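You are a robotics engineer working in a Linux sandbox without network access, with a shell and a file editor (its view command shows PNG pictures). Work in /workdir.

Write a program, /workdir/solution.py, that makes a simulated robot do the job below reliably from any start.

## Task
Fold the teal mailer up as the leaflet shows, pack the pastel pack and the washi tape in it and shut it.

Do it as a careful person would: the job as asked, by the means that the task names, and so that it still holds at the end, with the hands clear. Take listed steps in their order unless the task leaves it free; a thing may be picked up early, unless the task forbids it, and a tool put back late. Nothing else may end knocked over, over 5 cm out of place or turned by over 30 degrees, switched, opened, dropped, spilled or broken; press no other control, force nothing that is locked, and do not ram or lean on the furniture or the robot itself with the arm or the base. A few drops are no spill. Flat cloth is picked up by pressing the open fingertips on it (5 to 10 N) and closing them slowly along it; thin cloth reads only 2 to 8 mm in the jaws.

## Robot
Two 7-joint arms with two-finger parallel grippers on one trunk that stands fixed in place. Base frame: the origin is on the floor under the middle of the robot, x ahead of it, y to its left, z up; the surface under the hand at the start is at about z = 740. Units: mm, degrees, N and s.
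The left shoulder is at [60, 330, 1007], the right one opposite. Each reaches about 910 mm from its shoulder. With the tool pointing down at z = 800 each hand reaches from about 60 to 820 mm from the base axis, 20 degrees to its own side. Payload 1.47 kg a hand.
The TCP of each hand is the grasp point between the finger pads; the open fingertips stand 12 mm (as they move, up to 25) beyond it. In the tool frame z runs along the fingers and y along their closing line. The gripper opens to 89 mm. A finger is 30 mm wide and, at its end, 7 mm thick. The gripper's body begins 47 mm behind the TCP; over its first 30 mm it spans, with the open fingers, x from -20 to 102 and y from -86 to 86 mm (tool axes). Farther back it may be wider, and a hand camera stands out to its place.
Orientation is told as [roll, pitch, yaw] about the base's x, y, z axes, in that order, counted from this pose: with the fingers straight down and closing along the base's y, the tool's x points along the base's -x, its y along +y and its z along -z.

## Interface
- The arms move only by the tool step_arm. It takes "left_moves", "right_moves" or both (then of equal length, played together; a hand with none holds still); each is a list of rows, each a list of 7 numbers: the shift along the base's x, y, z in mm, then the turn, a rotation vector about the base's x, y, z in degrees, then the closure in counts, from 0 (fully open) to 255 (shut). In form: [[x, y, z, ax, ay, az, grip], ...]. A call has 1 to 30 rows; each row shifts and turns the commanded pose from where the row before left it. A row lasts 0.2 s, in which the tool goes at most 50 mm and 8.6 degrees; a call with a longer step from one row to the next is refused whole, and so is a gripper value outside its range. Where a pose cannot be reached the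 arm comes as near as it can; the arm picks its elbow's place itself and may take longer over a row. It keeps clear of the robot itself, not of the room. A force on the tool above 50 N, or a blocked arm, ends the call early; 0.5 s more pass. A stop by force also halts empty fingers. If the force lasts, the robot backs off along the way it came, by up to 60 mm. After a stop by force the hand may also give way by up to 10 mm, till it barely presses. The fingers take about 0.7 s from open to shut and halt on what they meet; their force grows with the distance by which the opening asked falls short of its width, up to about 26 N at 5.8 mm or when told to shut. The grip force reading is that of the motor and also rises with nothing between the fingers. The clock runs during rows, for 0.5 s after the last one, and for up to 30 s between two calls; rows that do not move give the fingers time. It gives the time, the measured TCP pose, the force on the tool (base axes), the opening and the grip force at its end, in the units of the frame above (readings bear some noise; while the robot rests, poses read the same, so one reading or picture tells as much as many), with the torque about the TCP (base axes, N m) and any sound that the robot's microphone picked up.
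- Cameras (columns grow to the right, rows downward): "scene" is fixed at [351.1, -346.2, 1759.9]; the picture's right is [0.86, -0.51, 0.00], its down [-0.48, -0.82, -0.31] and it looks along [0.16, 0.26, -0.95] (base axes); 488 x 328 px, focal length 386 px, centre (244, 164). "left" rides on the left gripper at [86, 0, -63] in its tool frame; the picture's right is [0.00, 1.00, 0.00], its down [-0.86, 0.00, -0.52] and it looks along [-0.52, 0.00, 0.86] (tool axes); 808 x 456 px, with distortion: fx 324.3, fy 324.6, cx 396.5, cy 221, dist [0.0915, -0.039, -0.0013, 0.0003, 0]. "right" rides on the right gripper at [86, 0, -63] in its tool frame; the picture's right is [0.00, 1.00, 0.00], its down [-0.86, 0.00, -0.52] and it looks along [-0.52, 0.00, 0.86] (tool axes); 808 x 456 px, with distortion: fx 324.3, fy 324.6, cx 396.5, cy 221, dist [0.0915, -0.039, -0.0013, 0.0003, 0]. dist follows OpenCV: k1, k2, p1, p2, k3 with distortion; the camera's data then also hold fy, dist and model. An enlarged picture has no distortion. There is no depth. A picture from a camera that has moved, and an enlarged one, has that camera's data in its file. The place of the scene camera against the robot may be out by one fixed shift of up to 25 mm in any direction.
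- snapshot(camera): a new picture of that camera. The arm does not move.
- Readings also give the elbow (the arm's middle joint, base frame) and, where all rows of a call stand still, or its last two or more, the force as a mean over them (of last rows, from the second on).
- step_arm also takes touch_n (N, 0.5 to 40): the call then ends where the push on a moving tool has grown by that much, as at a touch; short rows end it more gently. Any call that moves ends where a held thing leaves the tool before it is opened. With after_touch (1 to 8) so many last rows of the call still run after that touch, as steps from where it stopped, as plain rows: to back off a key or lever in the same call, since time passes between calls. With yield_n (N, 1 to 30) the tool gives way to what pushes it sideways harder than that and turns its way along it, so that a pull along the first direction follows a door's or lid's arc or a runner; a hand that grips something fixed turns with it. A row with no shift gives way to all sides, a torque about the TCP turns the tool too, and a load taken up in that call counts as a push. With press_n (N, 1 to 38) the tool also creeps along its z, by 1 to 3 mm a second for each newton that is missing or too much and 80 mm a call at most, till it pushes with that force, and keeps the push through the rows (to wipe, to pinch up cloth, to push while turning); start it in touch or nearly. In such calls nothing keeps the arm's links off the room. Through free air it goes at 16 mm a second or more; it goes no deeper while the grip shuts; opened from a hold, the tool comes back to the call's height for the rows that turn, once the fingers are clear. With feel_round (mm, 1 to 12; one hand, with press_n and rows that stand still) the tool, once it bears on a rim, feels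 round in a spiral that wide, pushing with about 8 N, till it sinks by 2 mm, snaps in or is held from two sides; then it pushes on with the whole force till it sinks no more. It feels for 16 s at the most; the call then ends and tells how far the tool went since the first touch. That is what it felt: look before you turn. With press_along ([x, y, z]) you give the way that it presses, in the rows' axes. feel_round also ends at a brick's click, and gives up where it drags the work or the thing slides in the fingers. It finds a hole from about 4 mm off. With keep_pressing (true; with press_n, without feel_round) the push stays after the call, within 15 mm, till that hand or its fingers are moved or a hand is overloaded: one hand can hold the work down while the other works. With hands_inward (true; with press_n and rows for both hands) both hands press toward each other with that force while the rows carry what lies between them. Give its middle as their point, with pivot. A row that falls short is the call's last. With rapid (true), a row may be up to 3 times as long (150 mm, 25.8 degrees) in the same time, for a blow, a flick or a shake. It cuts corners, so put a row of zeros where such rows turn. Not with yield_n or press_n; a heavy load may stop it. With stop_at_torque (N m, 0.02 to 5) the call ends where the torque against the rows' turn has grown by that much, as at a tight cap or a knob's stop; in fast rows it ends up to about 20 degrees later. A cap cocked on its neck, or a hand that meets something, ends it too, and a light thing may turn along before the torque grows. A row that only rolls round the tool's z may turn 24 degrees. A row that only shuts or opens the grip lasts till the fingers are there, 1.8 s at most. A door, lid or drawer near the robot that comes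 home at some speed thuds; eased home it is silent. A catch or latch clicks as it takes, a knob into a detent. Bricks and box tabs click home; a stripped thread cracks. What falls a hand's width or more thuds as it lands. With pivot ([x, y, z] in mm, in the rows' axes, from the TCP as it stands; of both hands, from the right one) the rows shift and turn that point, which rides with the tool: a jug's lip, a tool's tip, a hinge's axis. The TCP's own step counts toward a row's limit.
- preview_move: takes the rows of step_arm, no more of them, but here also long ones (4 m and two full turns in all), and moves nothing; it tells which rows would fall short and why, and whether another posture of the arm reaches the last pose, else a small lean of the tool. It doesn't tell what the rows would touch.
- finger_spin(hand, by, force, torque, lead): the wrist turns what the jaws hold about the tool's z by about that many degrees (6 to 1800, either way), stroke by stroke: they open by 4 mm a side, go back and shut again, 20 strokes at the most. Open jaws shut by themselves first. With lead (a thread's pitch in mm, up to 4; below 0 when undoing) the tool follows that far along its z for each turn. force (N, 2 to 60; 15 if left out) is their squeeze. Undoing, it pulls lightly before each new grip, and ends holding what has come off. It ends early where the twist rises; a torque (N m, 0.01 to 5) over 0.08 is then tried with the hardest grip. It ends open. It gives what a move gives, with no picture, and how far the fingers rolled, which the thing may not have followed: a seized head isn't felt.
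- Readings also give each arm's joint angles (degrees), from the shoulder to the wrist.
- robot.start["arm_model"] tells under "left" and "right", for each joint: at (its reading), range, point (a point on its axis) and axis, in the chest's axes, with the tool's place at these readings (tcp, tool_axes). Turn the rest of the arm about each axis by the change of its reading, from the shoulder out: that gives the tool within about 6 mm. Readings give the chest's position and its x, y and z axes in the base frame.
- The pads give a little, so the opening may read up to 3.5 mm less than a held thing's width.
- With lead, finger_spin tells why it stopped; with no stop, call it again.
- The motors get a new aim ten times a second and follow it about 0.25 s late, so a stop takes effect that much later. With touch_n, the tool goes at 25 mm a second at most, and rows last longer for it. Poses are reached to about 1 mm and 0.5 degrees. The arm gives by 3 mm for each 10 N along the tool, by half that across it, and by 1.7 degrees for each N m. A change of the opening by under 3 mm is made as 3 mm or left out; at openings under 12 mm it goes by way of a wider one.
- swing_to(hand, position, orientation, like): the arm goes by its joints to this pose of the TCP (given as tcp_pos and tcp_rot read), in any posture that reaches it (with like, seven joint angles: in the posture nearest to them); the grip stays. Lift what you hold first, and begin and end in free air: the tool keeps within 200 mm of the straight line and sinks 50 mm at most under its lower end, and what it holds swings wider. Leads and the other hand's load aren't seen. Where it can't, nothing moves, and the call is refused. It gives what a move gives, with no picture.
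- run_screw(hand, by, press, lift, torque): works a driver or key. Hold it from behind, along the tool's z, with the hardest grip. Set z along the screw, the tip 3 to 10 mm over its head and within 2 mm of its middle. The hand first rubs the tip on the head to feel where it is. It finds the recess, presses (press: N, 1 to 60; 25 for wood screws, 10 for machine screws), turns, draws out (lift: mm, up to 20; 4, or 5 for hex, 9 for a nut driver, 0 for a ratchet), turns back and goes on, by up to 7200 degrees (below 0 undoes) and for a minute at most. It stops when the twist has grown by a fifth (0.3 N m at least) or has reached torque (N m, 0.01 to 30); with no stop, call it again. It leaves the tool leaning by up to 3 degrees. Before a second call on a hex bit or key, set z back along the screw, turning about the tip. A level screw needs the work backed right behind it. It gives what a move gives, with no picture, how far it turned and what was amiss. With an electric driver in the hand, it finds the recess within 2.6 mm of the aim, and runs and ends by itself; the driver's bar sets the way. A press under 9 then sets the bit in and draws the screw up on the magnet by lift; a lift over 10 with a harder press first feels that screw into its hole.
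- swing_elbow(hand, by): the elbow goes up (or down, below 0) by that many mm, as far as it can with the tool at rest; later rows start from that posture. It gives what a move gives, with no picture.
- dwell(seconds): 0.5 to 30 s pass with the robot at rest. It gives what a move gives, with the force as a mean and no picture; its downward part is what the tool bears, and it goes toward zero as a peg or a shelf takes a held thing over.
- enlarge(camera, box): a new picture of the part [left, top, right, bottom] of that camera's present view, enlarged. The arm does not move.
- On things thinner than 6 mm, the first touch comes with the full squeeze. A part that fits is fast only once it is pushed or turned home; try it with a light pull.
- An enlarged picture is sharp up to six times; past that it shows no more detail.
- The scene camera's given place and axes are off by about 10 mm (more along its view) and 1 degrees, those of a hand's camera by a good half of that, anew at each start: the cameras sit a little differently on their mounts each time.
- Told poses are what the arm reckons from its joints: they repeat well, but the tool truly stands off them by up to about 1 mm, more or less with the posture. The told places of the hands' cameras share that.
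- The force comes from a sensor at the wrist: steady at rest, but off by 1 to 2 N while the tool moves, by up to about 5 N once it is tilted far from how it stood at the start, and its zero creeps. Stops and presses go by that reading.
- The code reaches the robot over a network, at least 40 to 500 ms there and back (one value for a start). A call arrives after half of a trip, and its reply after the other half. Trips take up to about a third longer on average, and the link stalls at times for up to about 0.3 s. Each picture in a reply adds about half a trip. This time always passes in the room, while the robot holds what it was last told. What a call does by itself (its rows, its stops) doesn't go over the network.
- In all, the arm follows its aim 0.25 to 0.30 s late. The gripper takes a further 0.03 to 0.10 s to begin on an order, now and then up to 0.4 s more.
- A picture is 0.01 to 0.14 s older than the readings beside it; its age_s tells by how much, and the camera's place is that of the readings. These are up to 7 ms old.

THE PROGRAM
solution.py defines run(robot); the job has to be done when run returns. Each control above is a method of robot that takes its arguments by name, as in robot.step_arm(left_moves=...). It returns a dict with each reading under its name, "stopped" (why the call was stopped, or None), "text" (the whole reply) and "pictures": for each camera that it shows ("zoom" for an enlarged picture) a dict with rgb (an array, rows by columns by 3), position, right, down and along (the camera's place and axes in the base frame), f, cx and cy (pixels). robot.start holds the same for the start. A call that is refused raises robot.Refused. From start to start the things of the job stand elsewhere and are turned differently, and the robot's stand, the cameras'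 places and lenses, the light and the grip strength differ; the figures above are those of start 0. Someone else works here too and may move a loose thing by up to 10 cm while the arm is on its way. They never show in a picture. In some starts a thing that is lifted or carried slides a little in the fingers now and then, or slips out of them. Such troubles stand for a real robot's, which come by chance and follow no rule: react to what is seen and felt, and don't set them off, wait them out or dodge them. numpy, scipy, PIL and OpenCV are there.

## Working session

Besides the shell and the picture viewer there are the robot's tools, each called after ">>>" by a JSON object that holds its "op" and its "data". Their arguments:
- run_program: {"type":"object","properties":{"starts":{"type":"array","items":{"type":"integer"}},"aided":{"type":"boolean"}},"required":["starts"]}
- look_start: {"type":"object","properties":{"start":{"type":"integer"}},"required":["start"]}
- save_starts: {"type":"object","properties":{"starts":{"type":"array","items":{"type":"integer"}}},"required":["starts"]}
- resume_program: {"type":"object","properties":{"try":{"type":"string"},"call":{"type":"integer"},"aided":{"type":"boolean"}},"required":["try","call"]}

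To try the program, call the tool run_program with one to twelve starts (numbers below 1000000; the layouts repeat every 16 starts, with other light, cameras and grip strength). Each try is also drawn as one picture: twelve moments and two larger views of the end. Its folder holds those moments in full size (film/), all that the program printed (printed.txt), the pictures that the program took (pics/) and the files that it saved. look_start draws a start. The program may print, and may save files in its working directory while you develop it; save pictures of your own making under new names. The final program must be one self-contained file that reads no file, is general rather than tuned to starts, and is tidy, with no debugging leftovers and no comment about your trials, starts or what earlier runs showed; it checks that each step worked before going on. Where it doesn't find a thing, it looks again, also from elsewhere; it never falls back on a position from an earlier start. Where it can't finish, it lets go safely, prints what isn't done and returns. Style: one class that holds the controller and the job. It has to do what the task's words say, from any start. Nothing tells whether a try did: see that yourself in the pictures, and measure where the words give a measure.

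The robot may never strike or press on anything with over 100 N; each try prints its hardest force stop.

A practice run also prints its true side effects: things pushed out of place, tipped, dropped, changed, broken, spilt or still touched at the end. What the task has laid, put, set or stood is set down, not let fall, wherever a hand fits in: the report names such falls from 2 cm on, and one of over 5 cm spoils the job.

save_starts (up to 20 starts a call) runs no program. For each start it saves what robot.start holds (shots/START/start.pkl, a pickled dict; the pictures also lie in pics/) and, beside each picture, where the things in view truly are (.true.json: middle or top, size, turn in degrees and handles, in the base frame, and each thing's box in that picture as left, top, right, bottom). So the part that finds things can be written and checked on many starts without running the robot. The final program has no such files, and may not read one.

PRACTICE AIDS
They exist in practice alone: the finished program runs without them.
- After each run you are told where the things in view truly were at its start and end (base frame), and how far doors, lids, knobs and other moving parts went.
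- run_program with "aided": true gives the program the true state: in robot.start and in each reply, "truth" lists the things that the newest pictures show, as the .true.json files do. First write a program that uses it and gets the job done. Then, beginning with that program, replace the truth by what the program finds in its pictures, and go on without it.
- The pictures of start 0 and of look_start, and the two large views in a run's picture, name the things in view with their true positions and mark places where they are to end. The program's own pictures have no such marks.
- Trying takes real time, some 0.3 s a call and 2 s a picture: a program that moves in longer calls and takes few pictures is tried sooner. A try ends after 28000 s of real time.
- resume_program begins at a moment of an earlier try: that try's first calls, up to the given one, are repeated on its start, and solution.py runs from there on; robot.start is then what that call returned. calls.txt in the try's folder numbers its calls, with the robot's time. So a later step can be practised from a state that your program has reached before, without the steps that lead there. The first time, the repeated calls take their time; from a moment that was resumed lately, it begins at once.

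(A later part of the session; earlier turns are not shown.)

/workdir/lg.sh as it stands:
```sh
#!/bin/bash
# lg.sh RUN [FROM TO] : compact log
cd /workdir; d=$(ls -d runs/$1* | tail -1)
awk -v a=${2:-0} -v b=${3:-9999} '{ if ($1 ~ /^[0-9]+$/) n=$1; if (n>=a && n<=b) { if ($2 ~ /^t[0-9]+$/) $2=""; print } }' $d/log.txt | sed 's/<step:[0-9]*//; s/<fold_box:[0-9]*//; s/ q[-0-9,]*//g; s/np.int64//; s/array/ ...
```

```bash
cd /workdir && ls && ./lg.sh 068_start79 55 100 && wc -l src/*.py
```

```text
__pycache__
build.sh
cal.py
dev.py
ds.py
e1.py
e10.py
e11.py
e12.py
e13.py
e14.py
e15.py
e16.py
e17.py
e18.py
e2.py
e3.py
e4.py
e5.py
e6.py
e7.py
e8.py
e9.py
exp.py
fv.py
fv2.py
fv3.py
lg.sh
lib0.py
lib1.py
lib2.py
lib3.py
lib4.py
mk.sh
mont.py
mounts.pkl
nt.sh
pics
probe.txt
runs
shots
solution.py
src
src_bak059
src_bak066
start0
tab.py
tmp.png
topv.py
vis.py
vt.py
vt2.py
55 slide_blank:606<lay_out:550 L 174,-92,13 F0.0,0.3,0.1 w0.0 R 173,90,12 F0.1,-0.3,-0.1 w0.0 | d0,2,-0
56 feel_down:319<slide_blank:607 L 173,-92,-1 F-0.3,-0.1,0.6 w0.0 | d0,2,-0
57 feel_down:319<slide_blank:607 R 173,90,0 F0.5,-0.1,0.7 w0.0 | d0,2,-0
58 slide_blank:609<lay_out:550 L 161,-79,-1 F-0.2,0.1,0.2 w0.0 R 161,77,0 F2.0,0.7,3.4 w0.0 | d-1,1,-0
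59 slide_blank:610<lay_out:550 L -151,-158,-1 F-0.8,0.4,2.2 w0.0 R -12,162,0 F1.1,1.2,2.7 w0.0 | d65,2,90
60 slide_blank:612<lay_out:550 L 163,-82,170 F-0.2,-0.1,0.2 w0.0 R 163,82,170 F0.2,-0.6,-0.3 w0.0 | d0,4,-1
 note fit [422.5 -42.2 -91.1] err [-2.5 0.8 -0.1]
63 push_to_edge:631<lay_out:547 L 172,92,9 F-0.0,-0.2,0.3 w0.0 R 172,91,9 F-0.2,0.1,-0.1 w0.0 | d1,2,0
64 feel_down:319<push_to_edge:632 L 172,93,-1 F0.0,0.2,0.4 w0.0 | d1,2,0
65 feel_down:319<push_to_edge:632 R 173,92,0 F-0.3,-0.0,0.1 w0.0 | d1,2,0
66 push_to_edge:635<lay_out:547 L 161,89,-1 F1.1,0.4,1.9 w0.0 R 160,89,0 F1.0,0.4,2.0 w0.0 | d1,2,0
67 push_to_edge:637<lay_out:547 L 160,80,-1 F0.2,1.7,2.8 w0.0 R 160,78,0 F-0.6,1.7,2.9 w0.0 | d2,1,0
68 push_to_edge:638<lay_out:547 L 163,83,169 F-0.2,-0.1,-0.1 w0.0 R 164,81,170 F-0.0,-0.3,-0.2 w0.0 | d2,1,0
 note fit [395.3 -42.6 -90.2] err [-1.7 1.4 -0.2]
71 take_blank:735<attempt:349 L 65,-157,25 F-0.1,-0.0,-0.2 w60.4 R 115,100,59 F-0.2,-0.3,-0.1 w88.9 | d1,1,0
72 hold_down:770<take_blank:737 R 116,100,17 F-0.2,-0.1,-0.2 w88.9 | d1,1,0
73 hold_down:772<take_blank:737 R 113,100,1 F-2.9,1.4,18.1 w90.1 | d1,1,0
74 take_blank:738<attempt:349 L 65,-117,-15 F-0.1,-0.1,-0.1 w60.4 R 113,100,1 F-3.0,1.3,18.4 w90.1 | d1,1,0
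75 take_blank:739<attempt:349 L 65,-72,96 F0.4,-2.0,-0.4 w60.4 R 113,101,1 F-3.0,2.4,17.6 w90.1 | d1,14,-1 tilt35 bw=35 fw=5 #left hand out of reach, approached as far as
 note LET GO a pose is out of reach
76 jaws:312<let_go:339 L 65,-78,94 F-0.4,-0.8,-1.3 w70.7 R 113,101,1 F-3.0,2.2,17.7 w90.1 | d1,13,-1 tilt34
77 let_go:342<let_go:1138 L 65,-118,280 F0.1,-0.3,0.1 w70.3 R 114,100,1 F-2.2,1.7,18.1 w90.4 | d2,1,-1 tilt7 bw=7 fw=1
78 let_go:343<let_go:1138 L 302,34,280 F0.0,-0.2,0.4 w70.3 R 114,100,1 F-2.2,2.1,16.9 w90.4 | d2,1,-1 tilt7
79 jaws:312<let_go:339 R 114,100,1 F-2.5,2.3,16.8 w90.4 | d2,1,-1 tilt7
80 let_go:342<let_go:1138 R 119,94,269 F-0.3,-0.1,-0.2 w88.9 | d6,-5,0
81 let_go:343<let_go:1138 R 222,28,268 F-0.4,-0.3,0.3 w88.9 | d6,-5,0
82 swing:324<overview:497 L 178,34,331 F0.1,-0.2,0.0 w70.3 | d6,-5,0
83 swing:324<overview:497 R 127,34,338 F-0.4,0.0,-0.1 w88.9 | d6,-5,0
86 find_blank:509<lay_out:542 L 159,-38,260 F-0.0,0.0,0.1 w70.3 R 171,-38,259 F-0.2,0.2,-0.2 w88.9 | d6,-5,0
89 find_blank:509<lay_out:542 L 159,22,260 F0.0,-0.4,0.2 w70.3 R 171,22,259 F-0.5,0.0,0.0 w88.9 | d6,-5,0
 note fit [391.2 -48.8 -90.2] err [ 0.2 0.2 -0.2]
 note likeness pastel pack 0.94
 note likeness pastel pack 0.95
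 note likeness washi tape 0.37
 note likeness washi tape 0.79
92 slide_blank:600<lay_out:550 L 172,-91,170 F-0.0,-0.3,0.3 w0.0 R 173,91,170 F-0.6,0.3,0.1 w0.0 | d0,-0,0
 note fit [390.7 -47.7 -90.2] err [-0.3 1.3 -0.2]
95 slide_blank:606<lay_out:550 L 171,-91,13 F-0.1,-0.1,-0.2 w0.0 R 174,92,12 F-0.5,-0.0,-0.3 w0.0 | d1,0,0
96 feel_down:319<slide_blank:607 L 171,-91,-0 F-0.0,-0.2,0.0 w0.0 | d1,0,0
97 feel_down:319<slide_blank:607 R 173,93,0 F-0.3,0.1,0.5 w0.0 | d1,0,0
98 slide_blank:609<lay_out:550 L 160,-79,-0 F-0.1,-0.4,-0.2 w0.0 R 162,80,0 F0.4,0.9,1.7 w0.0 | d1,0,0
99 slide_blank:610<lay_out:550 L 165,-50,-0 F-0.1,-0.5,0.1 w0.0 R 156,109,0 F0.2,-1.9,3.4 w0.0 | d-4,24,-2
100 slide_blank:612<lay_out:550 L 163,-83,170 F0.1,-0.1,0.0 w0.0 R 164,81,170 F-0.3,0.2,0.2 w0.0 | d1,-6,-2
 note fit [415.4 -42.1 -91.8] err [0.4 1.9 0.2]
  183 src/00_head.py
  176 src/10_motion.py
  178 src/20_see.py
  151 src/30_lay.py
  180 src/40_fold.py
  129 src/50_pack.py
   86 src/60_shut.py
    2 src/90_run.py
 1085 total
```

```bash
cd /workdir && cat src/00_head.py src/10_motion.py
```

```text
"""Fold the teal mailer, pack the pastel pack and the washi tape in it and shut it.

Units are mm, degrees, N and s. The mailer's frame has its origin under the middle of its base,
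u along the front wall, v toward the lid and z up from the table. A side, and the hand on that side,
is k = -1 (left) or +1 (right); s = k * u is the distance toward a hand's own side.
"""
from contextlib import suppress

import cv2
import numpy as np
from scipy.optimize import least_squares, minimize
from scipy.spatial.transform import Rotation

# ---- Robot
HAND = {-1: "left", 1: "right"}
LEAD = -1                       # the hand that takes the front wall first
OPEN = 88.8                     # widest opening of the jaws
FINGERS_DOWN = np.diag([-1.0, 1.0, -1.0])

# ---- Table
TABLE = 740.0
SQUARE = -90.0                  # the mailer's heading with its front wall toward the robot
ROBOT = (0.0, 0.0, SQUARE)      # the base frame, told like the mailer's
WORK_X, WORK_Y = 480.0, 43.0 * LEAD

# ---- Mailer
CARD = 2.5
HALF_DEPTH = 61.5               # from the base's middle to the front and back creases
WALL = 63.5
BASE = 2 * HALF_DEPTH
NOTCH = (160.5, 79.5)           # where a fingertip fits between an ear and a side flap
FRONT_GRIP = 65.0               # how far off its middle the front wall is pinched
PINCH = WALL - 26               # from the fingertips that hold the front wall to its crease
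# Right half of the flat blank's outline, from the front edge round to the end of the tuck flap.
OUTLINE = [(0, -125), (95.5, -125), (128, -121), (153.5, -107), (153.5, -64.5), (166, -59.5), (230.5, -56.5),
           (230.5, 56.5), (166, 59.5), (153.5, 64.5), (153.5, 107), (128, 121), (90, 125), (106, 133),
           (119, 144), (129, 157), (142, 178), (142, 220), (88, 238.5), (83, 248), (83, 284), (78, 294),
           (68, 301.5), (60, 303.5), (0, 303.5)]

# ---- Things to pack
PACK, TAPE = "pastel pack", "washi tape"
SIZE = {PACK: (50.0, 100.0), TAPE: (47.0, 47.0)}
HEIGHT = 18.0
GRIP_SHIFT = {PACK: 14.0, TAPE: 0.0}    # the pack is taken off its middle, so that the wrist stays clear of the lid
LIKENESS = 0.56                         # least correlation with the pattern of a thing's top face
STRIPES = [(-17.3, (245, 205, 30)), (-10.4, (210, 45, 40)), (-3.5, (120, 60, 150)),
           (3.5, (40, 160, 150)), (10.4, (220, 180, 120)), (17.3, (40, 38, 36))]


def vec(*values):
    return np.array(values, float)


def sind(angle):
    return np.sin(np.radians(angle))


def cosd(angle):
    return np.cos(np.radians(angle))


def wrap(angle, period=360):
    return (angle + period / 2) % period - period / 2


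def turned(rotvec):
    return Rotation.from_rotvec(rotvec, degrees=True).as_matrix()


def placed(frame, points):
    """Base-frame places of points that are given in a frame (x, y, heading) on the table."""
    return np.asarray(points, float) @ turned((0, 0, frame[2])).T + vec(frame[0], frame[1], TABLE)


def seen_from(frame, points):
    """The inverse of placed."""
    return (np.asarray(points, float) - vec(frame[0], frame[1], TABLE)) @ turned((0, 0, frame[2]))


def rectangle(half_u, half_v):
    return np.array([(-half_u, -half_v), (half_u, -half_v), (half_u, half_v), (-half_u, half_v)], float)


def at_height(polygon, z):
    return np.column_stack([polygon, np.full(len(polygon), z)])


def blank_outline():
    half = np.array(OUTLINE, float)
    return np.vstack([half, half[-2:0:-1] * (-1, 1)])


def edge_points(polygon, z, spacing=8.0):
    """Points along an anticlockwise polygon at height z, clear of its corners, and their outward normals."""
    points, normals = [], []
    for a, b in zip(polygon, np.roll(polygon, -1, axis=0)):
        length = np.linalg.norm(b - a)
        along = (b - a) / length
        for step in np.linspace(7, length - 7, int(length / spacing)) if length > 20 else ():
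            points.append((*(a + step * along), z))
            normals.append((along[1], -along[0], 0))
    return np.array(points), np.array(normals)


def finger_reach(width):
    """How far the fingertips stand beyond the TCP at this opening: they swing on links."""
    return np.sqrt(55.0 ** 2 - (width / 2 - 8.9) ** 2) - 29.6


def tool_pose(goal):
    """TCP place and axes for a goal [place (3), yaw, lean along x and y, working point in the tool (3)]."""
    axes = turned((-goal[5], goal[4], 0)) @ turned((0, 0, goal[3])) @ FINGERS_DOWN
    return goal[:3] - axes @ goal[6:], axes


def way(s=None, v=None, z=None, **more):
    """A waypoint of a hand's working point, in the mailer's frame or in the given `frame`.

    turn: where the hand's camera stands: 0 front, 90 inward, 180 toward the lid, 270 outward.
    out, ahead: how far the hand's body leans toward its own side and toward the lid.
    finger: 1 works with the tip of the finger that is inward at turn 0, not with the middle of the tips.
    deep: works with a point that much beyond the tips.
    width: the opening; with squeeze, the jaws are told to shut on something that wide.
    What is left out stays as it is, but naming `turn` clears the leans, `finger` and `deep`.
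    """
    fields = dict(out=0, ahead=0, finger=0, deep=0) if "turn" in more else {}
    fields.update({"squeeze": False} if "width" in more else {}, s=s, v=v, z=z, **more)
    return {name: value for name, value in fields.items() if value is not None}


def project(view, points, mount=None):
    """Pixels of base-frame points in a view; the mount corrects the camera's told place and axes."""
    mount = view["mount"] if mount is None else mount
    local = ((np.asarray(points) - view["position"]) @ view["axes"] - mount[:3]) @ turned(mount[3:])
    depth = np.maximum(local[..., 2], 1e-3)
    x, y = local[..., 0] / depth, local[..., 1] / depth
    k1, k2, p1, p2, k3 = view["dist"]
    r2 = np.minimum(x * x + y * y, 2.4)
    gain = 1 + r2 * (k1 + r2 * (k2 + r2 * k3))
    x, y = x * gain + 2 * p1 * x * y + p2 * (r2 + 2 * x * x), y * gain + p1 * (r2 + 2 * y * y) + 2 * p2 * x * y
    return np.clip(np.stack([view["f"] * x + view["cx"], view["fy"] * y + view["cy"]], -1), -9999, 9999)


def sample(image, pixels, outside=0.0):
    """An image's values at a grid of pixels."""
    pixels = pixels.astype(np.float32)
    return cv2.remap(image, pixels[..., 0], pixels[..., 1], cv2.INTER_LINEAR, borderValue=(outside,) * 3)


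def top_view(view, image, frame, half, step, z):
    """An image of a view as it lies on the level z, round the origin of a frame."""
    u, v = np.meshgrid(*(np.arange(-h, h + step / 2, step) for h in half))
    return sample(image, project(view, placed(frame, np.stack([u, v, np.full_like(u, z)], -1))))


def tealness(rgb):
    """From -1 (surely not the mailer) to 1 (surely the mailer), with its brown cut edges bridged."""
    r, g, b = cv2.split(cv2.GaussianBlur(rgb.astype(np.float32), (0, 0), 0.7))
    teal = np.clip((((g + b) / 2 - r) / (r + g + b + 30) - 0.04) / 0.10, -1, 1)
    return cv2.morphologyEx(teal, cv2.MORPH_CLOSE, cv2.getStructuringElement(cv2.MORPH_ELLIPSE, (9, 9)))


def colouring(thing, rgb):
    """What a thing is matched by, little changed by shadows: pinkness for the tape, hues for the pack."""
    r, g, b = cv2.split(rgb.astype(np.float32))
    total = r + g + b + 50
    if thing == TAPE:
        return np.clip((r + b - 2 * g) / total, 0, 0.12)
    return cv2.merge([(r - g) / total, (b - g) / total, 0.15 * np.log(total / 600)])


def pattern(thing):
    """The colouring of a thing's top face, at one pixel a millimetre."""
    if thing == TAPE:
        ring = abs(np.hypot(*np.mgrid[-32:33, -32:33]) - 19.5) < 4.5
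        return cv2.GaussianBlur(np.float32(ring), (0, 0), 1)
    along, across = np.mgrid[-48:49, -24:25]
    face = np.full((*along.shape, 3), (245, 240, 225), np.uint8)
    for offset, colour in STRIPES:
        face[(abs(across - offset) < 3) & (abs(along + 7) < 25.5)] = colour
    return colouring(thing, cv2.GaussianBlur(face, (0, 0), 1))


class MailerJob:
    """The controller of both arms, and the job. A step that fails its check raises RuntimeError."""

    def __init__(self, robot):
        self.robot = robot
        self.reading = robot.start
        self.box = None             # the mailer's pose (x, y, heading)
        self.edge = None            # x of the table's front edge
        self.things = {}            # last seen pose of the pack and of the tape
        self.clicks = 0             # how many the microphone has picked up
        self.mount = {k: np.zeros(6) for k in HAND}
        self.grip = {k: dict(width=OPEN, squeeze=False, finger=0, deep=0) for k in HAND}
        self.aim = {}               # the TCP pose that the robot was last told
        self.goal = {}              # where the working point is meant to be, see tool_pose
        for k in HAND:
            self.settle(k)

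    # ------------------------------------------------------------------ moving and feeling

    def read(self, k, name):
        return np.array(self.reading[f"{HAND[k]}_{name}"], float)

    def force(self, k):
        return self.read(k, "wrist_force")

    def opening(self, k):
        return float(self.read(k, "grip_width"))

    def measured(self, k):
        axes = Rotation.from_euler("xyz", self.read(k, "tcp_rot"), degrees=True).as_matrix() @ FINGERS_DOWN
        return self.read(k, "tcp_pos"), axes

    def working_point(self, k):
        grip = self.grip[k]
        return vec(0, k * grip["finger"] * grip["width"] / 2, finger_reach(grip["width"]) + grip["deep"])

    def tip(self, k):
        """Where the working point truly is, in the base frame."""
        place, axes = self.measured(k)
        return place + axes @ self.working_point(k)

    def height(self, k):
        return self.tip(k)[2] - TABLE

    def settle(self, k):
        """Take the measured pose as both the commanded and the wanted one."""
        self.aim[k] = self.measured(k)
        axes = self.aim[k][1]
        back = -axes[:, 2]
        lean = back[:2] * np.degrees(np.arccos(min(back[2], 1.0))) / max(np.linalg.norm(back[:2]), 1e-9)
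        upright = turned((lean[1], -lean[0], 0)) @ axes @ FINGERS_DOWN
        near = self.goal[k][3] if k in self.goal else 0.0
        yaw = near + wrap(np.degrees(np.arctan2(upright[1, 0], upright[0, 0])) - near)
        self.goal[k] = np.r_[self.tip(k), yaw, lean, self.working_point(k)]

    def next_goal(self, k, goal, waypoint):
        """The goal that a waypoint makes of the one before it."""
        frame = waypoint.get("frame", self.box)
        self.grip[k].update({name: waypoint[name] for name in self.grip[k] if name in waypoint})
        twist, axes = wrap(frame[2] - SQUARE), turned((0, 0, frame[2]))[:2, :2]
        u, v, z = seen_from(frame, goal[:3])
        lean_u, lean_v = goal[4:6] @ axes
        f = {**dict(s=k * u, v=v, z=z, turn=k * (twist - goal[3]), out=k * lean_u, ahead=lean_v), **waypoint}
        return np.r_[placed(frame, (k * f["s"], f["v"], f["z"])), twist - k * f["turn"],
                     axes @ (k * f["out"], f["ahead"]), self.working_point(k)]

    def closure(self, k):
        return 255 if self.grip[k]["squeeze"] else int(round(255 * (1 - self.grip[k]["width"] / OPEN)))

    def move(self, k, *waypoints, **options):
        return self.move_both({k: waypoints}, **options)

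    def move_both(self, paths, step=38, **options):
        """Lead the hands through their waypoints together; True if a touch that was asked for ended it."""
        targets = []
        if any(np.linalg.norm(tool_pose(self.goal[k])[0] - self.aim[k][0]) > 2 for k in HAND):
            targets.append({k: (*tool_pose(self.goal[k]), self.closure(k)) for k in HAND})
        for i in range(max(map(len, paths.values()))):
            before = dict(self.goal)
            for k, waypoints in paths.items():
                if i < len(waypoints):
                    self.goal[k] = self.next_goal(k, before[k], waypoints[i])
            change = {k: self.goal[k] - before[k] for k in HAND}
            rows = max(max(np.linalg.norm(tool_pose(self.goal[k])[0] - tool_pose(before[k])[0]) / step,
                           np.linalg.norm(change[k][3:6]) / 8) for k in HAND)
            for part in np.linspace(0, 1, max(int(np.ceil(rows - 1e-6)), 1) + 1)[1:]:
                targets.append({k: (*tool_pose(before[k] + part * change[k]), self.closure(k)) for k in HAND})
        return self.play(targets, list(paths), options)

    def play(self, targets, movers, options):
        """Send TCP poses and closures as rows, and deal with what stops them."""
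        while targets:
            batch, targets = targets[:30], targets[30:]
            rows = {}
            for k in HAND:
                if k in movers or np.linalg.norm(batch[-1][k][0] - self.aim[k][0]) > 1:
                    poses = [self.aim[k]] + [target[k] for target in batch]
                    rows[f"{HAND[k]}_moves"] = [
                        [*(b[0] - a[0]).tolist(), *Rotation.from_matrix(b[1] @ a[1].T).as_rotvec(degrees=True).tolist(),
                         b[2]] for a, b in zip(poses, poses[1:])]
                    self.aim[k] = poses[-1][:2]
            self.reading = self.robot.step_arm(**rows, **options)
            text = self.reading["text"]
            self.clicks += text.count("click")
            if not self.reading["stopped"] and "out of reach" not in text:
                continue
            self.aim = {k: self.measured(k) for k in HAND}
            if "left the tool" in text and not any(self.lost(k) for k in HAND):
                gaps = [sum(np.linalg.norm(target[k][0] - self.aim[k][0]) + 300 * np.linalg.norm(
                    target[k][1] - self.aim[k][1]) for k in movers) for target in batch]
                targets = batch[int(np.argmin(gaps)):] + targets
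                continue
            for k in movers:
                self.settle(k)
            if "as much as was asked" in text:
                return True
            raise RuntimeError(self.reading["stopped"] or "a pose is out of reach")
        return False

    def lost(self, k):
        """Whether a hand that should hold something has shut on nothing."""
        return self.grip[k]["squeeze"] and self.opening(k) < 0.4 * self.grip[k]["width"]

    def jaws(self, k, width, squeeze=False):
        """Open or shut the jaws with the arm at rest."""
        place, axes = tool_pose(self.goal[k])
        self.grip[k].update(width=width, squeeze=squeeze)
        self.goal[k] = np.r_[place + axes @ self.working_point(k), self.goal[k][3:6], self.working_point(k)]
        self.move(k, way(frame=ROBOT))

    def wait(self, seconds):
        self.reading = self.robot.dwell(seconds=seconds)

    def feel_down(self, k, lowest, push=3, step=2):
        """Lower a hand gently till it touches; its height there, or None if nothing is met."""
        return self.height(k) if self.move(k, way(z=lowest, frame=ROBOT), step=step, touch_n=push) else None

    def swing(self, k, frame, s, v, z, turn):
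        """Take a hand through free air into the arm's usual posture, fingers down, with the TCP at a place."""
        yaw = wrap(frame[2] - SQUARE) - k * turn
        self.reading = self.robot.swing_to(hand=HAND[k], position=placed(frame, (k * s, v, z)).tolist(),
                                           orientation=[0, 0, float(wrap(yaw))],
                                           like=[50, -15, -30, 120, -8, 75, float(-k * yaw - 150)])
        self.goal[k][3] = yaw
        self.settle(k)

    def let_go(self):
        """Put down what is carried, open the jaws, and draw each hand back along its fingers and up to its side."""
        for k in HAND:
            self.settle(k)
        for k in HAND:
            with suppress(RuntimeError, self.robot.Refused):
                if self.grip[k]["squeeze"] and self.opening(k) > 30:
                    self.feel_down(k, -3)
            with suppress(RuntimeError, self.robot.Refused):
                self.jaws(k, min(self.opening(k) + 10, OPEN))
                u, v, z = seen_from(ROBOT, self.goal[k][:3] - 70 * tool_pose(self.goal[k])[1][:, 2])
                if z < 280:
                    self.move(k, way(k * u, v, z, frame=ROBOT), way(z=280, out=0, ahead=0, frame=ROBOT))
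                self.move(k, way(260, 430, 280, frame=ROBOT))

    def attempt(self, step, *arguments, tries=3):
        """Do a step that looks for itself where things are; where it fails, let go and begin it again."""
        for _ in range(tries - 1):
            try:
                return step(*arguments)
            except RuntimeError as trouble:
                print(f"Trying again: {trouble}.")
                self.let_go()
        return step(*arguments)

    @staticmethod
    def check(holds, trouble):
        if not holds:
            raise RuntimeError(trouble)
```

```bash
cd /workdir && cat src/40_fold.py
```

```text
    # ------------------------------------------------------------------ folding the box

    def fold_box(self):
        """The leaflet's steps 2 to 5. Each hand works on its own side while the other one holds the box."""
        a, b = LEAD, -LEAD
        self.raise_front_and_back()
        self.fold_ears(b, 1, -1)
        self.take_over(b)
        self.fold_ears(a, -1, 1)
        self.raise_side(a)
        self.swing(a, self.box, 200, -80, 240, 270)
        self.take_over(a)
        self.raise_side(b)
        self.move(a, way(ahead=-15))
        self.release_front(a)
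        self.gather_ears(a)
        self.roll_side(b)
        self.swing(b, self.box, 200, -60, 260, 270)
        self.hold_front(b, 55)
        self.move(a, way(z=160), way(205, -5))
        self.roll_side(a)
        self.move(a, way(230, -20, 160))
        self.release_front(b)

    def take_over(self, k):
        """Take the front wall from the other hand, which goes to its side."""
        self.move(-k, way(ahead=-10))
        self.hold_front(k, FRONT_GRIP, ahead=-10)
        self.release_front(-k)
        self.move(-k, way(230, -60, 200))
        self.swing(-k, self.box, 240, -80, 220, 180)

    @staticmethod
    def swung(angle, ahead, radius=BASE):
        """A waypoint of the hand that pinches the front wall, with the base swung up about the back crease."""
        return way(FRONT_GRIP, HALF_DEPTH - radius * cosd(angle), 1.5 + radius * sind(angle),
                   turn=270, ahead=ahead, deep=PINCH)

    def take_blank(self):
        """Lay the blank out; one hand holds its back wall down, the other lifts the front wall and pinches it."""
        def under_front(angle, depth, gap=0.0):
            return way(FRONT_GRIP, HALF_DEPTH - (BASE + WALL) * cosd(angle) + depth * sind(35) - gap,
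                       (BASE + WALL) * sind(angle) - depth * cosd(35), turn=270, ahead=-35, finger=1, width=60)

        k = LEAD
        self.lay_out()
        self.move_both({k: [way(105, -40, 90, turn=270, ahead=-10, finger=1, width=60), under_front(0, -30, 15)],
                        -k: [way(115, 100, 60, turn=180, width=OPEN)]})
        self.hold_down(-k, 115, 100)
        self.move(k, under_front(0, 18, 15), under_front(0, 18, 3), step=15)
        self.move(k, *[under_front(angle, 18 + angle / 7) for angle in np.linspace(0, 55, 13)])
        self.move(k, {**self.swung(55, -35), **way(width=CARD, squeeze=True)}, step=7)
        self.jaws(k, CARD, squeeze=True)
        self.check(not self.lost(k), "the front wall is not in the jaws")

    def raise_front_and_back(self):
        """Crease the back wall by swinging the base up and over by its front wall, then crease the front wall."""
        k, radius = LEAD, BASE
        self.move(k, *[self.swung(angle, angle - 90) for angle in np.linspace(55, 82, 8)])
        while self.force(k)[2] < 7 and radius > BASE - 9:
            radius -= 1.5
            self.move(k, self.swung(82, -8, radius))
        self.move(-k, way(115, 104, 14), way(125, 140, 60), way(260, 150, 160, turn=150))
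        self.move(k, *[self.swung(angle, max(angle - 100, 0) / 4, radius) for angle in np.linspace(82, 132, 10)])
        self.wait(3.5)
        self.move(k, *[self.swung(angle, np.interp(angle, (80, 100, 132), (-35, -15, 8)), radius)
                       for angle in np.linspace(132, 80, 12)])
        self.move(k, *[way(v=HALF_DEPTH - 140 * cosd(angle), z=3 + BASE * sind(angle), ahead=-min(angle, 45) * 7 / 9)
                       for angle in np.linspace(75, 0, 13)])
        self.box = vec(self.work_x(), self.box[1], SQUARE)
        self.move(k, way(FRONT_GRIP, -HALF_DEPTH, CARD, turn=270, deep=PINCH), step=20)
        self.move(k, way(ahead=32))
        self.wait(3.5)
        self.move(k, way(ahead=-10))
        self.check(not self.lost(k), "the front wall has left the jaws")

    def hold_down(self, k, s, v, depth=13):
        """Press the card on the table with open fingertips; the arm's give makes the force."""
        spot = placed(self.box, (k * s, v, CARD))
        outward = vec(spot[0] - 60, spot[1] + 330 * k, 0)
        u, low_v, z = seen_from(self.box, spot - depth * (outward / np.linalg.norm(outward) / 2 + (0, 0, 1)))
        self.move(k, way(s, v, CARD + 15))
        before = self.force(k)[2]
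        self.move(k, way(s, v, CARD + 2), way(k * u, low_v, z), step=7)
        self.check(self.force(k)[2] - before > 5, "the blank is not held down")

    def hold_front(self, k, s, ahead=0):
        """Pinch the front wall from above."""
        v = -HALF_DEPTH + 60 * sind(ahead)
        self.move(k, way(s + 90, v, 90, turn=270, out=8, ahead=ahead, deep=PINCH, width=40), way(s, v, 62),
                  way(s, -HALF_DEPTH, CARD))
        self.jaws(k, CARD, squeeze=True)
        self.check(1 < self.opening(k) < 7, "the front wall is not in the jaws")

    def release_front(self, k):
        self.jaws(k, 40)
        u, v, _ = seen_from(self.box, self.goal[k][:3] - 62 * tool_pose(self.goal[k])[1][:, 2])
        self.move(k, way(v=v, z=62), way(k * u + 90, v, 90))

    def crease(self, k, entry, sweep, top):
        """Hold a flap far past square, so that it stays about square; the force with which it pushed back."""
        self.move(k, *entry, *[sweep(angle) for angle in np.linspace(0, top, 15)])
        self.wait(3)
        pushing = self.force(k)
        self.move(k, *[sweep(angle) for angle in np.linspace(top, 0.45 * top, 7)])
        self.wait(1)
        return np.linalg.norm(pushing - self.force(k))

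    def fold_ears(self, k, *ends):
        """Fold in the ears on side k, till the table is seen on both sides of the side flap."""
        for _ in range(3):
            for end in ends:
                self.fold_ear(k, end)
            self.move(k, way(200, -20, 130), way(190, -20, 200, turn=270, width=40))
            view = self.look(k)
            ends = [end for end in ends if self.teal_at(view, k * 120, end * 72) > 0.6]
            if not ends:
                return
        raise RuntimeError("an ear sticks out")

    def fold_ear(self, k, end):
        """Fold in the ear on side k of the back wall (end 1) or the front wall (end -1)."""
        crease_v, top, twist = (77, 155, 40) if end > 0 else (68, 152, 0)

        def sweep(angle):
            v = crease_v - 40 * sind(angle) + 16 * np.clip(2 * cosd(angle), -1, 1)
            return way(95.5 + 40 * cosd(angle) + 6 * sind(angle), end * v, 28, out=45,
                       turn=180 + twist * np.clip((angle - 50) / 70, 0, 1))

        entry = [way(190, end * 115, 75, turn=180, out=45, width=0), way(175, end * 115, 28), way(135, end * 115, 28)]
        self.crease(k, entry, sweep, top)
        self.move(k, way(s=190, z=75))

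    def raise_side(self, k):
        """While the other hand holds the front wall, get under the side flap and crease its wall and top."""
        def under(angle, gap):
            return way(102 + 135 * cosd(angle) - gap, angle / 2 - 50, 135 * sind(angle) - gap - 4)

        self.move(-k, way(z=66, ahead=0))
        self.move(k, way(235, -110, 90, turn=180, out=45, width=0), way(205, -100, 14), way(205, -50, 14))
        self.move(-k, way(z=CARD), step=20)
        self.move(k, under(28, 24), under(36, 21), under(45, 18), way(156, -20, 86), way(130, -10, 88), way(104, 0, 86))
        self.move(k, way(78, 0, 85), step=8)
        self.wait(2)
        self.move(k, way(102, 0, 92), way(160, 0, 100), way(190, 0, 150))

    def gather_ears(self, k):
        """Draw the front and back walls nearly upright by the ears of side k; this also holds the box.

        Walls that lean in would catch the edges of the inner wall that is to be rolled down between them.
        """
        self.move(k, way(97, 6, 100, turn=270, width=75), way(97, 6, 74))
        for width, v, z in ((75, 6, 66), (62, 3, 62), (46, 2, 57), (38, 2, 54), (31, 2, 49)):
            self.move(k, way(97, v, z, width=width))

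    def roll_side(self, k):
        """Roll the inner wall down over the ears with one finger, pinch the walls together and press the tabs home."""
        def inner(s, z, width, lean=0):
            return way(s, -5, z, turn=0, out=-lean, finger=1, width=width)

        self.move(k, *[inner(s, z, 60) for s, z in ((205, 160), (205, 80), (150, 94), (68, 96), (48, 84), (42, 68),
                                                    (43, 55), (44, 40))])
        self.move(k, inner(50, 26, 56, 5), inner(53, 22, 56, 10), inner(62, 16, 47, 10), inner(69, 16, 40, 10))
        self.check(np.linalg.norm(self.force(k)) < 12, "an inner wall jams")
        self.move(k, inner(76, 19, 32, 10), inner(82, 21, 24, 10))
        self.check(np.linalg.norm(self.force(k)) < 12, "an inner wall jams")
        clicks = self.clicks
        for pinch in (6, 5, 4):
            self.move(k, *[inner(87, 24, 16, 5)] * 2, *[inner(91, 24, pinch)] * 3)
            self.check(7 < self.opening(k) < 13, "an inner wall does not lie against its outer wall")
            self.move(k, inner(91, 7, pinch), step=3, touch_n=32)
            if self.clicks > clicks:
                break
            self.jaws(k, 16)
        self.jaws(k, 40)
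        self.move(k, way(z=90))
        self.move(k, way(90, -5, 90, turn=0, width=0), way(z=72), way(z=63), way(z=56))
        self.move(k, way(z=110))
        self.check(self.clicks > clicks, "an inner wall's tabs do not click home")
```

```bash
cd /workdir && cat src/20_see.py src/30_lay.py
```

```text
    # ------------------------------------------------------------------ seeing

    def look(self, k):
        picture = self.robot.snapshot(camera=HAND[k])["pictures"][HAND[k]]
        axes = np.array([picture["right"], picture["down"], picture["along"]], float).T
        return dict(picture, k=k, axes=axes, position=np.array(picture["position"], float), mount=self.mount[k],
                    teal=tealness(picture["rgb"]))

    @staticmethod
    def search_blank(views, step=6.0, half=(780, 660), size=56):
        """The rough pose at which the flat blank covers the most teal, or None if that is too little."""
        middle = (560, 0, SQUARE)
        teal = sum(top_view(view, view["teal"], middle, half, step, CARD) for view in views)
        found = []
        for angle in range(-180, 180, 5):
            shape = np.zeros((2 * size + 1,) * 2, np.float32)
            corners = blank_outline() @ turned((0, 0, angle))[:2, :2].T / step + size
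            cv2.fillPoly(shape, [np.int32(corners * 16)], 1, shift=4)
            _, cover, _, pixel = cv2.minMaxLoc(cv2.matchTemplate(teal, shape, cv2.TM_CCORR))
            place = placed(middle, (*((np.array(pixel) + size) * step - half), 0))
            found.append((cover / shape.sum(), place[0], place[1], wrap(angle + SQUARE)))
        return np.array(max(found)[1:]) if max(found)[0] > 0.5 else None

    @staticmethod
    def mailer_edges(view, pose, raised):
        """Points and outward normals, in its frame, where the flat or raised mailer stands out against the table."""
        if not raised:
            return edge_points(blank_outline(), CARD)
        rim = rectangle(99.5, HALF_DEPTH)
        lid = [(u, v, z) for u in (-150, 150) for v, z in ((55, 70), (10, 250), (110, 250), (70, 70))]
        points, normals = map(np.vstack, zip(edge_points(rim, 0), edge_points(rim, 65)))
        covered = np.zeros(view["teal"].shape, np.float32)
        for solid in (np.vstack([at_height(rim, 0), at_height(rim, 65)]), lid):
            cv2.fillConvexPoly(covered, cv2.convexHull(np.int32(project(view, placed(pose, solid)))), 1)
        free = sample(covered, project(view, placed(pose, points + 5 * normals))[None], 1)[0] < 0.5
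        return points[free], normals[free]

    @staticmethod
    def trace(view, pose, points, normals, reach, band=8):
        """The edge points at which teal ends within reach, with their normals and the pixels of that end."""
        offsets = np.arange(-reach - band / 2, reach + band / 2 + 0.1, 0.5)
        pixels = project(view, placed(pose, points[:, None] + offsets[None, :, None] * normals[:, None]))
        sums = np.cumsum(np.pad(sample(view["teal"], pixels, np.nan), ((0, 0), (1, 0))), axis=1)
        fall = (2 * sums[:, band:-band] - sums[:, :-2 * band] - sums[:, 2 * band:]) / band
        best, every = np.nan_to_num(fall).argmax(axis=1), np.arange(len(points))
        good = (fall[every, best] > 0.8) & (best > 0) & (best < fall.shape[1] - 1) & ~np.isnan(sums[:, -1])
        ends = (pixels[every, best + band - 1] + pixels[every, best + band]) / 2
        return points[good], normals[good], ends[good]

    def fit_mailer(self, views, pose, raised=False, calibrate=False):
        """The pose that lays the mailer's edges on the pictures' edges, or None if too few of them agree.

        With calibrate, the hand cameras' mounts are fitted too: the blank is their target.
        """
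        def mount(x, view):
            return x[3:9] if view["k"] < 0 else x[9:15]

        def misses(x, view, points, normals, ends):
            a, b = (project(view, placed(x[:3], p), mount(x, view))
                    for p in (points, points + np.cross((0, 0, 1), normals)))
            along, across = b - a, ends - a
            return (along[:, 0] * across[:, 1] - along[:, 1] * across[:, 0]) / np.linalg.norm(along, axis=1)

        x = np.r_[pose, self.mount[-1], self.mount[1]]
        free = 15 if calibrate else 3
        for reach in (26, 14, 7, 4):
            traced, sought = [], 0
            for view in views:
                view = dict(view, mount=mount(x, view))
                points, normals = self.mailer_edges(view, x[:3], raised)
                if len(points):
                    pixels = project(view, placed(x[:3], points))
                    sought += np.isfinite(sample(view["teal"], pixels[None], np.nan)).sum()
                    traced.append((view, *self.trace(view, x[:3], points, normals, reach)))
            if sum(len(part[1]) for part in traced) < 15:
                return None

            def errors(guess):
                full = np.r_[guess, x[free:]]
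                doubt = full[3:free] / np.tile((3, 3, 5, 0.3, 0.3, 0.3), 2)[:free - 3]
                return np.concatenate([misses(full, *part) for part in traced if len(part[1])] + [doubt])

            x[:free] = least_squares(errors, x[:free], loss="cauchy", f_scale=reach / 4, x_scale="jac").x
        agreeing = np.vstack([part[2][abs(misses(x, *part)) < 2.5] for part in traced if len(part[1])])
        if len(agreeing) < 0.55 * sought or np.linalg.eigvalsh(agreeing[:, :2].T @ agreeing[:, :2])[0] < 5:
            return None
        if calibrate:
            self.mount = {-1: x[3:9], 1: x[9:15]}
        return vec(x[0], x[1], wrap(x[2]))

    def search_box(self, view):
        """The rough pose of the raised mailer, within a good hand's width of where it was."""
        points, normals = self.mailer_edges(view, self.box, raised=True)
        probes = np.concatenate([points + gap * normals for gap in (-20, -6, 6, 20)])
        signs = np.repeat((1, 1, -1, -1), len(points))
        shifts = at_height(np.mgrid[-120:121:8, -120:121:8].reshape(2, -1).T, 0)
        found = []
        for heading in self.box[2] + np.arange(-45, 46, 5):
            pixels = project(view, placed((*self.box[:2], heading), probes) + shifts[:, None])
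            scores = sample(view["teal"], pixels) @ signs
            found.append((scores.max(), *(self.box[:2] + shifts[scores.argmax(), :2]), heading))
        return np.array(max(found)[1:])

    @staticmethod
    def match(view, thing, near, radius, z):
        """The likeness and the pose of what looks most like a thing's top at height z, within radius of a place."""
        image, face = colouring(thing, view["rgb"]), pattern(thing)
        half, n = (face.shape[1] // 2, face.shape[0] // 2), int(radius + 60) // 2
        region = top_view(view, image, (*near[:2], 0), (2 * n, 2 * n), 2.0, z)
        grain = np.random.default_rng(0).normal(0, 0.004, region.shape).astype(np.float32)
        found = []
        for heading in range(0, 360, 10) if thing == PACK else (0,):
            upright = cv2.warpAffine(region, cv2.getRotationMatrix2D((n, n), heading, 1), region.shape[1::-1])
            _, score, _, pixel = cv2.minMaxLoc(cv2.matchTemplate(upright + grain, face[::2, ::2], cv2.TM_CCOEFF_NORMED))
            found.append((score, *placed((*near[:2], heading), (*(2 * (np.array(pixel) - n) + half), 0))[:2], heading))

        def unlikeness(pose):
            return -cv2.matchTemplate(top_view(view, image, pose, half, 1.0, z), face, cv2.TM_CCOEFF_NORMED)[0, 0]

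        rough = np.array(max(found)[1:])
        simplex = rough + np.vstack([np.zeros(3), 2 * np.eye(3)])
        best = minimize(unlikeness, rough, method="Nelder-Mead", options=dict(initial_simplex=simplex, xatol=0.2))
        return -best.fun, *best.x

    def spot(self, views, thing, near=(560, 0), radius=600, z=HEIGHT):
        """The pose of the pack or the tape in the view that shows it best, or None."""
        likeness, *pose = max(self.match(view, thing, near, radius, z) for view in views)
        return vec(*pose) if likeness > LIKENESS else None

    def teal_at(self, view, u, v):
        """How teal a view shows the table round a place in the mailer's frame."""
        patch = (*placed(self.box, (u, v, 0))[:2], self.box[2])
        return top_view(view, view["teal"], patch, (12, 3), 1.0, 0).mean()

    def overview(self, v=430, s=170):
        """Pictures of the table from both hands, held high."""
        for k in HAND:
            self.swing(k, ROBOT, s, v, 350, 0)
        return [self.look(k) for k in HAND]

    def find_blank(self):
        """Find the flat blank, and calibrate the hand cameras on it from three sides; the first two views."""
        for v, s in ((430, 170), (380, 230), (520, 260), (430, 140)):
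            views = self.overview(v, s)
            rough = self.search_blank(views)
            if rough is None:
                continue
            above = (min(rough[0] - 40, 520), np.clip(rough[1], -100, 100), SQUARE)
            for ahead, turn in ((0, 90), (60, 180)):
                self.move_both({k: [way(165, ahead, 260, turn=turn, frame=above)] for k in HAND})
                views += [self.look(k) for k in HAND]
            self.box = self.fit_mailer(views, rough, calibrate=True)
            if self.box is not None:
                return [dict(view, mount=self.mount[view["k"]]) for view in views[:2]]
        raise RuntimeError("the flat mailer is not to be seen")

    def find_blank_again(self):
        """Measure the flat blank's pose from where the hands are (True), or else from higher up (False)."""
        self.box = self.fit_mailer([self.look(k) for k in HAND], self.box)
        if self.box is not None:
            return True
        self.find_blank()
        return False

    def find_box(self, k):
        """Measure the raised mailer's pose with a hand that is free to rise beside it; twice if it has moved."""
        for s, v in ((40, -35), (60, -50), (110, -45), (10, -70), (170, -10), (40, -35)):
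            self.move(k, way(z=280, frame=ROBOT), way(s, v, 280, turn=10, width=OPEN))
            view = self.look(k)
            pose = self.fit_mailer([view], self.box, raised=True)
            if pose is None:
                pose = self.fit_mailer([view], self.search_box(view), raised=True)
            if pose is not None:
                shift, self.box = np.linalg.norm(pose[:2] - self.box[:2]), pose
                if shift < 15:
                    return view
        raise RuntimeError("the mailer is not to be seen")

    # ------------------------------------------------------------------ laying the blank out

    def lay_out(self):
        """Find everything, and lay the blank square to the robot with its front wall over the table's edge."""
        views = self.find_blank()
        self.things = {thing: self.spot(views, thing) for thing in SIZE}
        if self.edge is None:
            self.feel_table_edge()
        for _ in range(8):
            if np.all(abs(self.box - (self.edge + 122, WORK_Y, SQUARE)) < (10, 10, 3)) and self.push_to_edge():
                return
            self.make_room()
            self.slide_blank()
        raise RuntimeError("the blank does not stay where it is laid")

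    def feel_table_edge(self):
        k = LEAD
        self.move_both({k: [way(20, 245, 120, turn=90, width=0, frame=ROBOT), way(z=15, frame=ROBOT)],
                        -k: [way(260, 450, 260, turn=90, frame=ROBOT)]})
        self.check(self.feel_down(k, -10) is None, "the table is too near to work at its edge")
        self.check(self.move(k, way(v=490, frame=ROBOT), step=3, touch_n=4), "the table's edge is not felt")
        self.edge = self.tip(k)[0] + 11
        self.move(k, way(v=self.edge - 25, frame=ROBOT), way(z=120, frame=ROBOT), way(160, 400, 200, frame=ROBOT))

    def plan_slide(self, pose):
        """One slide of the blank toward its place: the left hand's notch, and the poses on the way.

        The fingertips sit in two opposite notches, whose line may stand 64 degrees from the robot's shoulders.
        """
        spread = np.degrees(np.arctan2(NOTCH[1], NOTCH[0]))
        off = wrap(pose[2] - SQUARE)
        sense = np.sign(off) or 1.0
        if abs(off) < 93:
            notch, slant, end = vec(-NOTCH[0], sense * NOTCH[1], 0), -sense * spread, 0.0
        else:
            notch, slant, end = vec(NOTCH[0], sense * NOTCH[1], 0), sense * (spread - 180), sense * 90
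        distance = np.linalg.norm(pose[:2] - (self.edge + 122, WORK_Y))
        parts = np.linspace(0, 1, int(max(abs(off - end) / 4, distance / 9)) + 3)
        angles = off + (end - off) * parts
        on_table = self.edge + np.maximum(np.hypot(*NOTCH) * abs(sind(angles + slant)) + 32, 122)
        shifted = np.minimum(1.6 * parts, 1)
        xs = np.maximum(pose[0] + (on_table[-1] - pose[0]) * shifted, np.minimum(on_table, max(pose[0], on_table[-1])))
        xs = np.minimum(xs, pose[0] + 12 * np.arange(len(xs)))
        return notch, np.column_stack([xs, pose[1] + (WORK_Y - pose[1]) * shifted, SQUARE + angles])

    def slide_blank(self):
        """Slide and turn the blank between two fingertips, and see where it has got to."""
        planned = self.box
        notch, poses = self.plan_slide(planned)
        stance = {k: self.notch_stance(k, -k * notch, poses) for k in HAND}

        def in_notch(k, gap, z, frame):
            u, v, _ = -k * (notch + gap * np.sign(notch))
            return way(k * u, v, z, frame=frame, width=0, **stance[k])

        def approach(k):
            """The hands pass each other well apart, each on its own side of the blank."""
            wide = 200 - k * planned[1]
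            short = max(wide + k * placed(planned, -k * notch)[1], 0)
            return [way(z=200, frame=ROBOT), way(max(-k * self.tip(k)[1], wide), frame=ROBOT),
                    in_notch(k, 12, 200, planned - (0, k * short, 0)), in_notch(k, 12, 170, planned)]

        self.move_both({k: approach(k) for k in HAND})
        in_place = self.find_blank_again()
        if np.linalg.norm(self.box[:2] - planned[:2]) > 5 or abs(wrap(self.box[2] - planned[2])) > 2:
            return
        if not in_place:
            self.move_both({k: approach(k) for k in HAND})
        self.move_both({k: [in_notch(k, 12, 12, planned)] for k in HAND})
        level = {k: self.feel_down(k, -10) for k in HAND}
        if all(z is not None and z < 8 for z in level.values()):
            self.move_both({k: [in_notch(k, 0, level[k] - 0.5, planned)] for k in HAND}, step=5)
            self.move_both({k: [in_notch(k, 0, level[k] - 0.5, pose) for pose in poses[1:]] for k in HAND})
            self.box = poses[-1]
        self.move_both({k: [in_notch(k, 3, 8, self.box), in_notch(k, 3, 170, self.box)] for k in HAND})
        self.find_blank_again()

    @staticmethod
    def notch_stance(k, notch, poses):
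        """How a hand stands in a notch: jaws along u, leaning along u only as far as the arm's reach needs."""
        twist = wrap(poses[len(poses) // 2, 2] - SQUARE)
        turn = 180 * round((110 + k * twist) / 180)
        for out in sorted(range(-40, 41, 4), key=abs):
            wrists = [placed(pose, notch + 272 * vec(k * sind(out), 0, 0)) for pose in poses]
            if np.linalg.norm(np.array(wrists)[:, :2] - (60, -330 * k), axis=1).max() < 675:
                break
        return dict(turn=turn, out=out)

    def push_to_edge(self):
        """Push the blank square by its back notches till its front wall overhangs the table; True if it lies so."""
        def in_notch(gap, z):
            return way(NOTCH[0] + gap, NOTCH[1] + gap, z, turn=180, width=0)

        self.move_both({k: [way(z=170, frame=ROBOT), in_notch(12, 100), in_notch(12, 8)] for k in HAND})
        level = {k: self.feel_down(k, -10) for k in HAND}
        wanted = vec(self.edge + 97, self.box[1], SQUARE)
        if all(z is not None and z < 4 for z in level.values()):
            self.move_both({k: [way(NOTCH[0], NOTCH[1] + 9, level[k] - 0.5)] for k in HAND}, step=6)
            self.box = wanted
            self.move_both({k: [way(NOTCH[0], NOTCH[1] - 1)] for k in HAND}, step=6)
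        self.move_both({k: [in_notch(3, 4), in_notch(3, 170)] for k in HAND})
        self.find_blank_again()
        if np.any(abs(self.box - wanted) > (7, 6, 1.5)):
            return False
        self.box = vec(wanted[0], self.box[1], SQUARE)
        return True

    def room_needed(self, cell=4):
        """A function that tells how far points lie from what the blank and the fingers will pass over."""
        taken = np.zeros((1200 // cell, 1600 // cell), np.uint8)

        def cells(points):
            return np.clip(np.int32((points[..., :2] + (0, 800)) / cell), 0, np.array(taken.shape) - 1)

        def take(frame, polygon):
            cv2.fillPoly(taken, [cells(placed(frame, at_height(polygon, 0)))[:, ::-1].copy()], 1)

        pose = self.box
        for _ in range(2):
            notch, poses = self.plan_slide(pose)
            for pose in poses:
                take(pose, blank_outline())
                for k in HAND:
                    take(pose, rectangle(20, 28) + k * (notch + 6 * np.sign(notch))[:2])
        take((self.edge + 97, WORK_Y, SQUARE), blank_outline())
        take((self.work_x(), WORK_Y, SQUARE), rectangle(245, 150))
        take((self.edge + 97, WORK_Y, SQUARE), rectangle(245, 110))
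        distance = cv2.distanceTransform(1 - taken, cv2.DIST_L2, 5) * cell
        return lambda points: distance[tuple(np.moveaxis(cells(points), -1, 0))]

    def work_x(self):
        return max(WORK_X, self.edge + 80)

    def make_room(self):
        """Set the pack and the tape aside if the blank or the hands need their place."""
        room = self.room_needed()
        for thing in SIZE:
            if self.things[thing] is None:
                self.find_thing(thing)
            x, y, heading = self.things[thing]
            outline = np.mgrid[-1:1:5j, -1:1:9j].reshape(2, -1).T * SIZE[thing] / 2
            outline = at_height(outline if thing == PACK else outline[np.hypot(*outline.T) < 27], 0)
            if room(placed(self.things[thing], outline)).min() > 8:
                continue
            k = -1 if y > WORK_Y else 1
            spots = [(spot_x, -k * side, heading) for spot_x in np.arange(self.edge + 80, min(self.edge + 400, 680), 15)
                     for side in range(200, 500, 10)]
            spots = [spot for spot in spots if room(placed(spot, outline)).min() > 22]
            spots.sort(key=lambda spot: np.hypot(spot[0] - x, spot[1] - y) + 2 * max(abs(spot[1]) - abs(y), 0))
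            self.attempt(self.set_aside, thing, k, spots)
```

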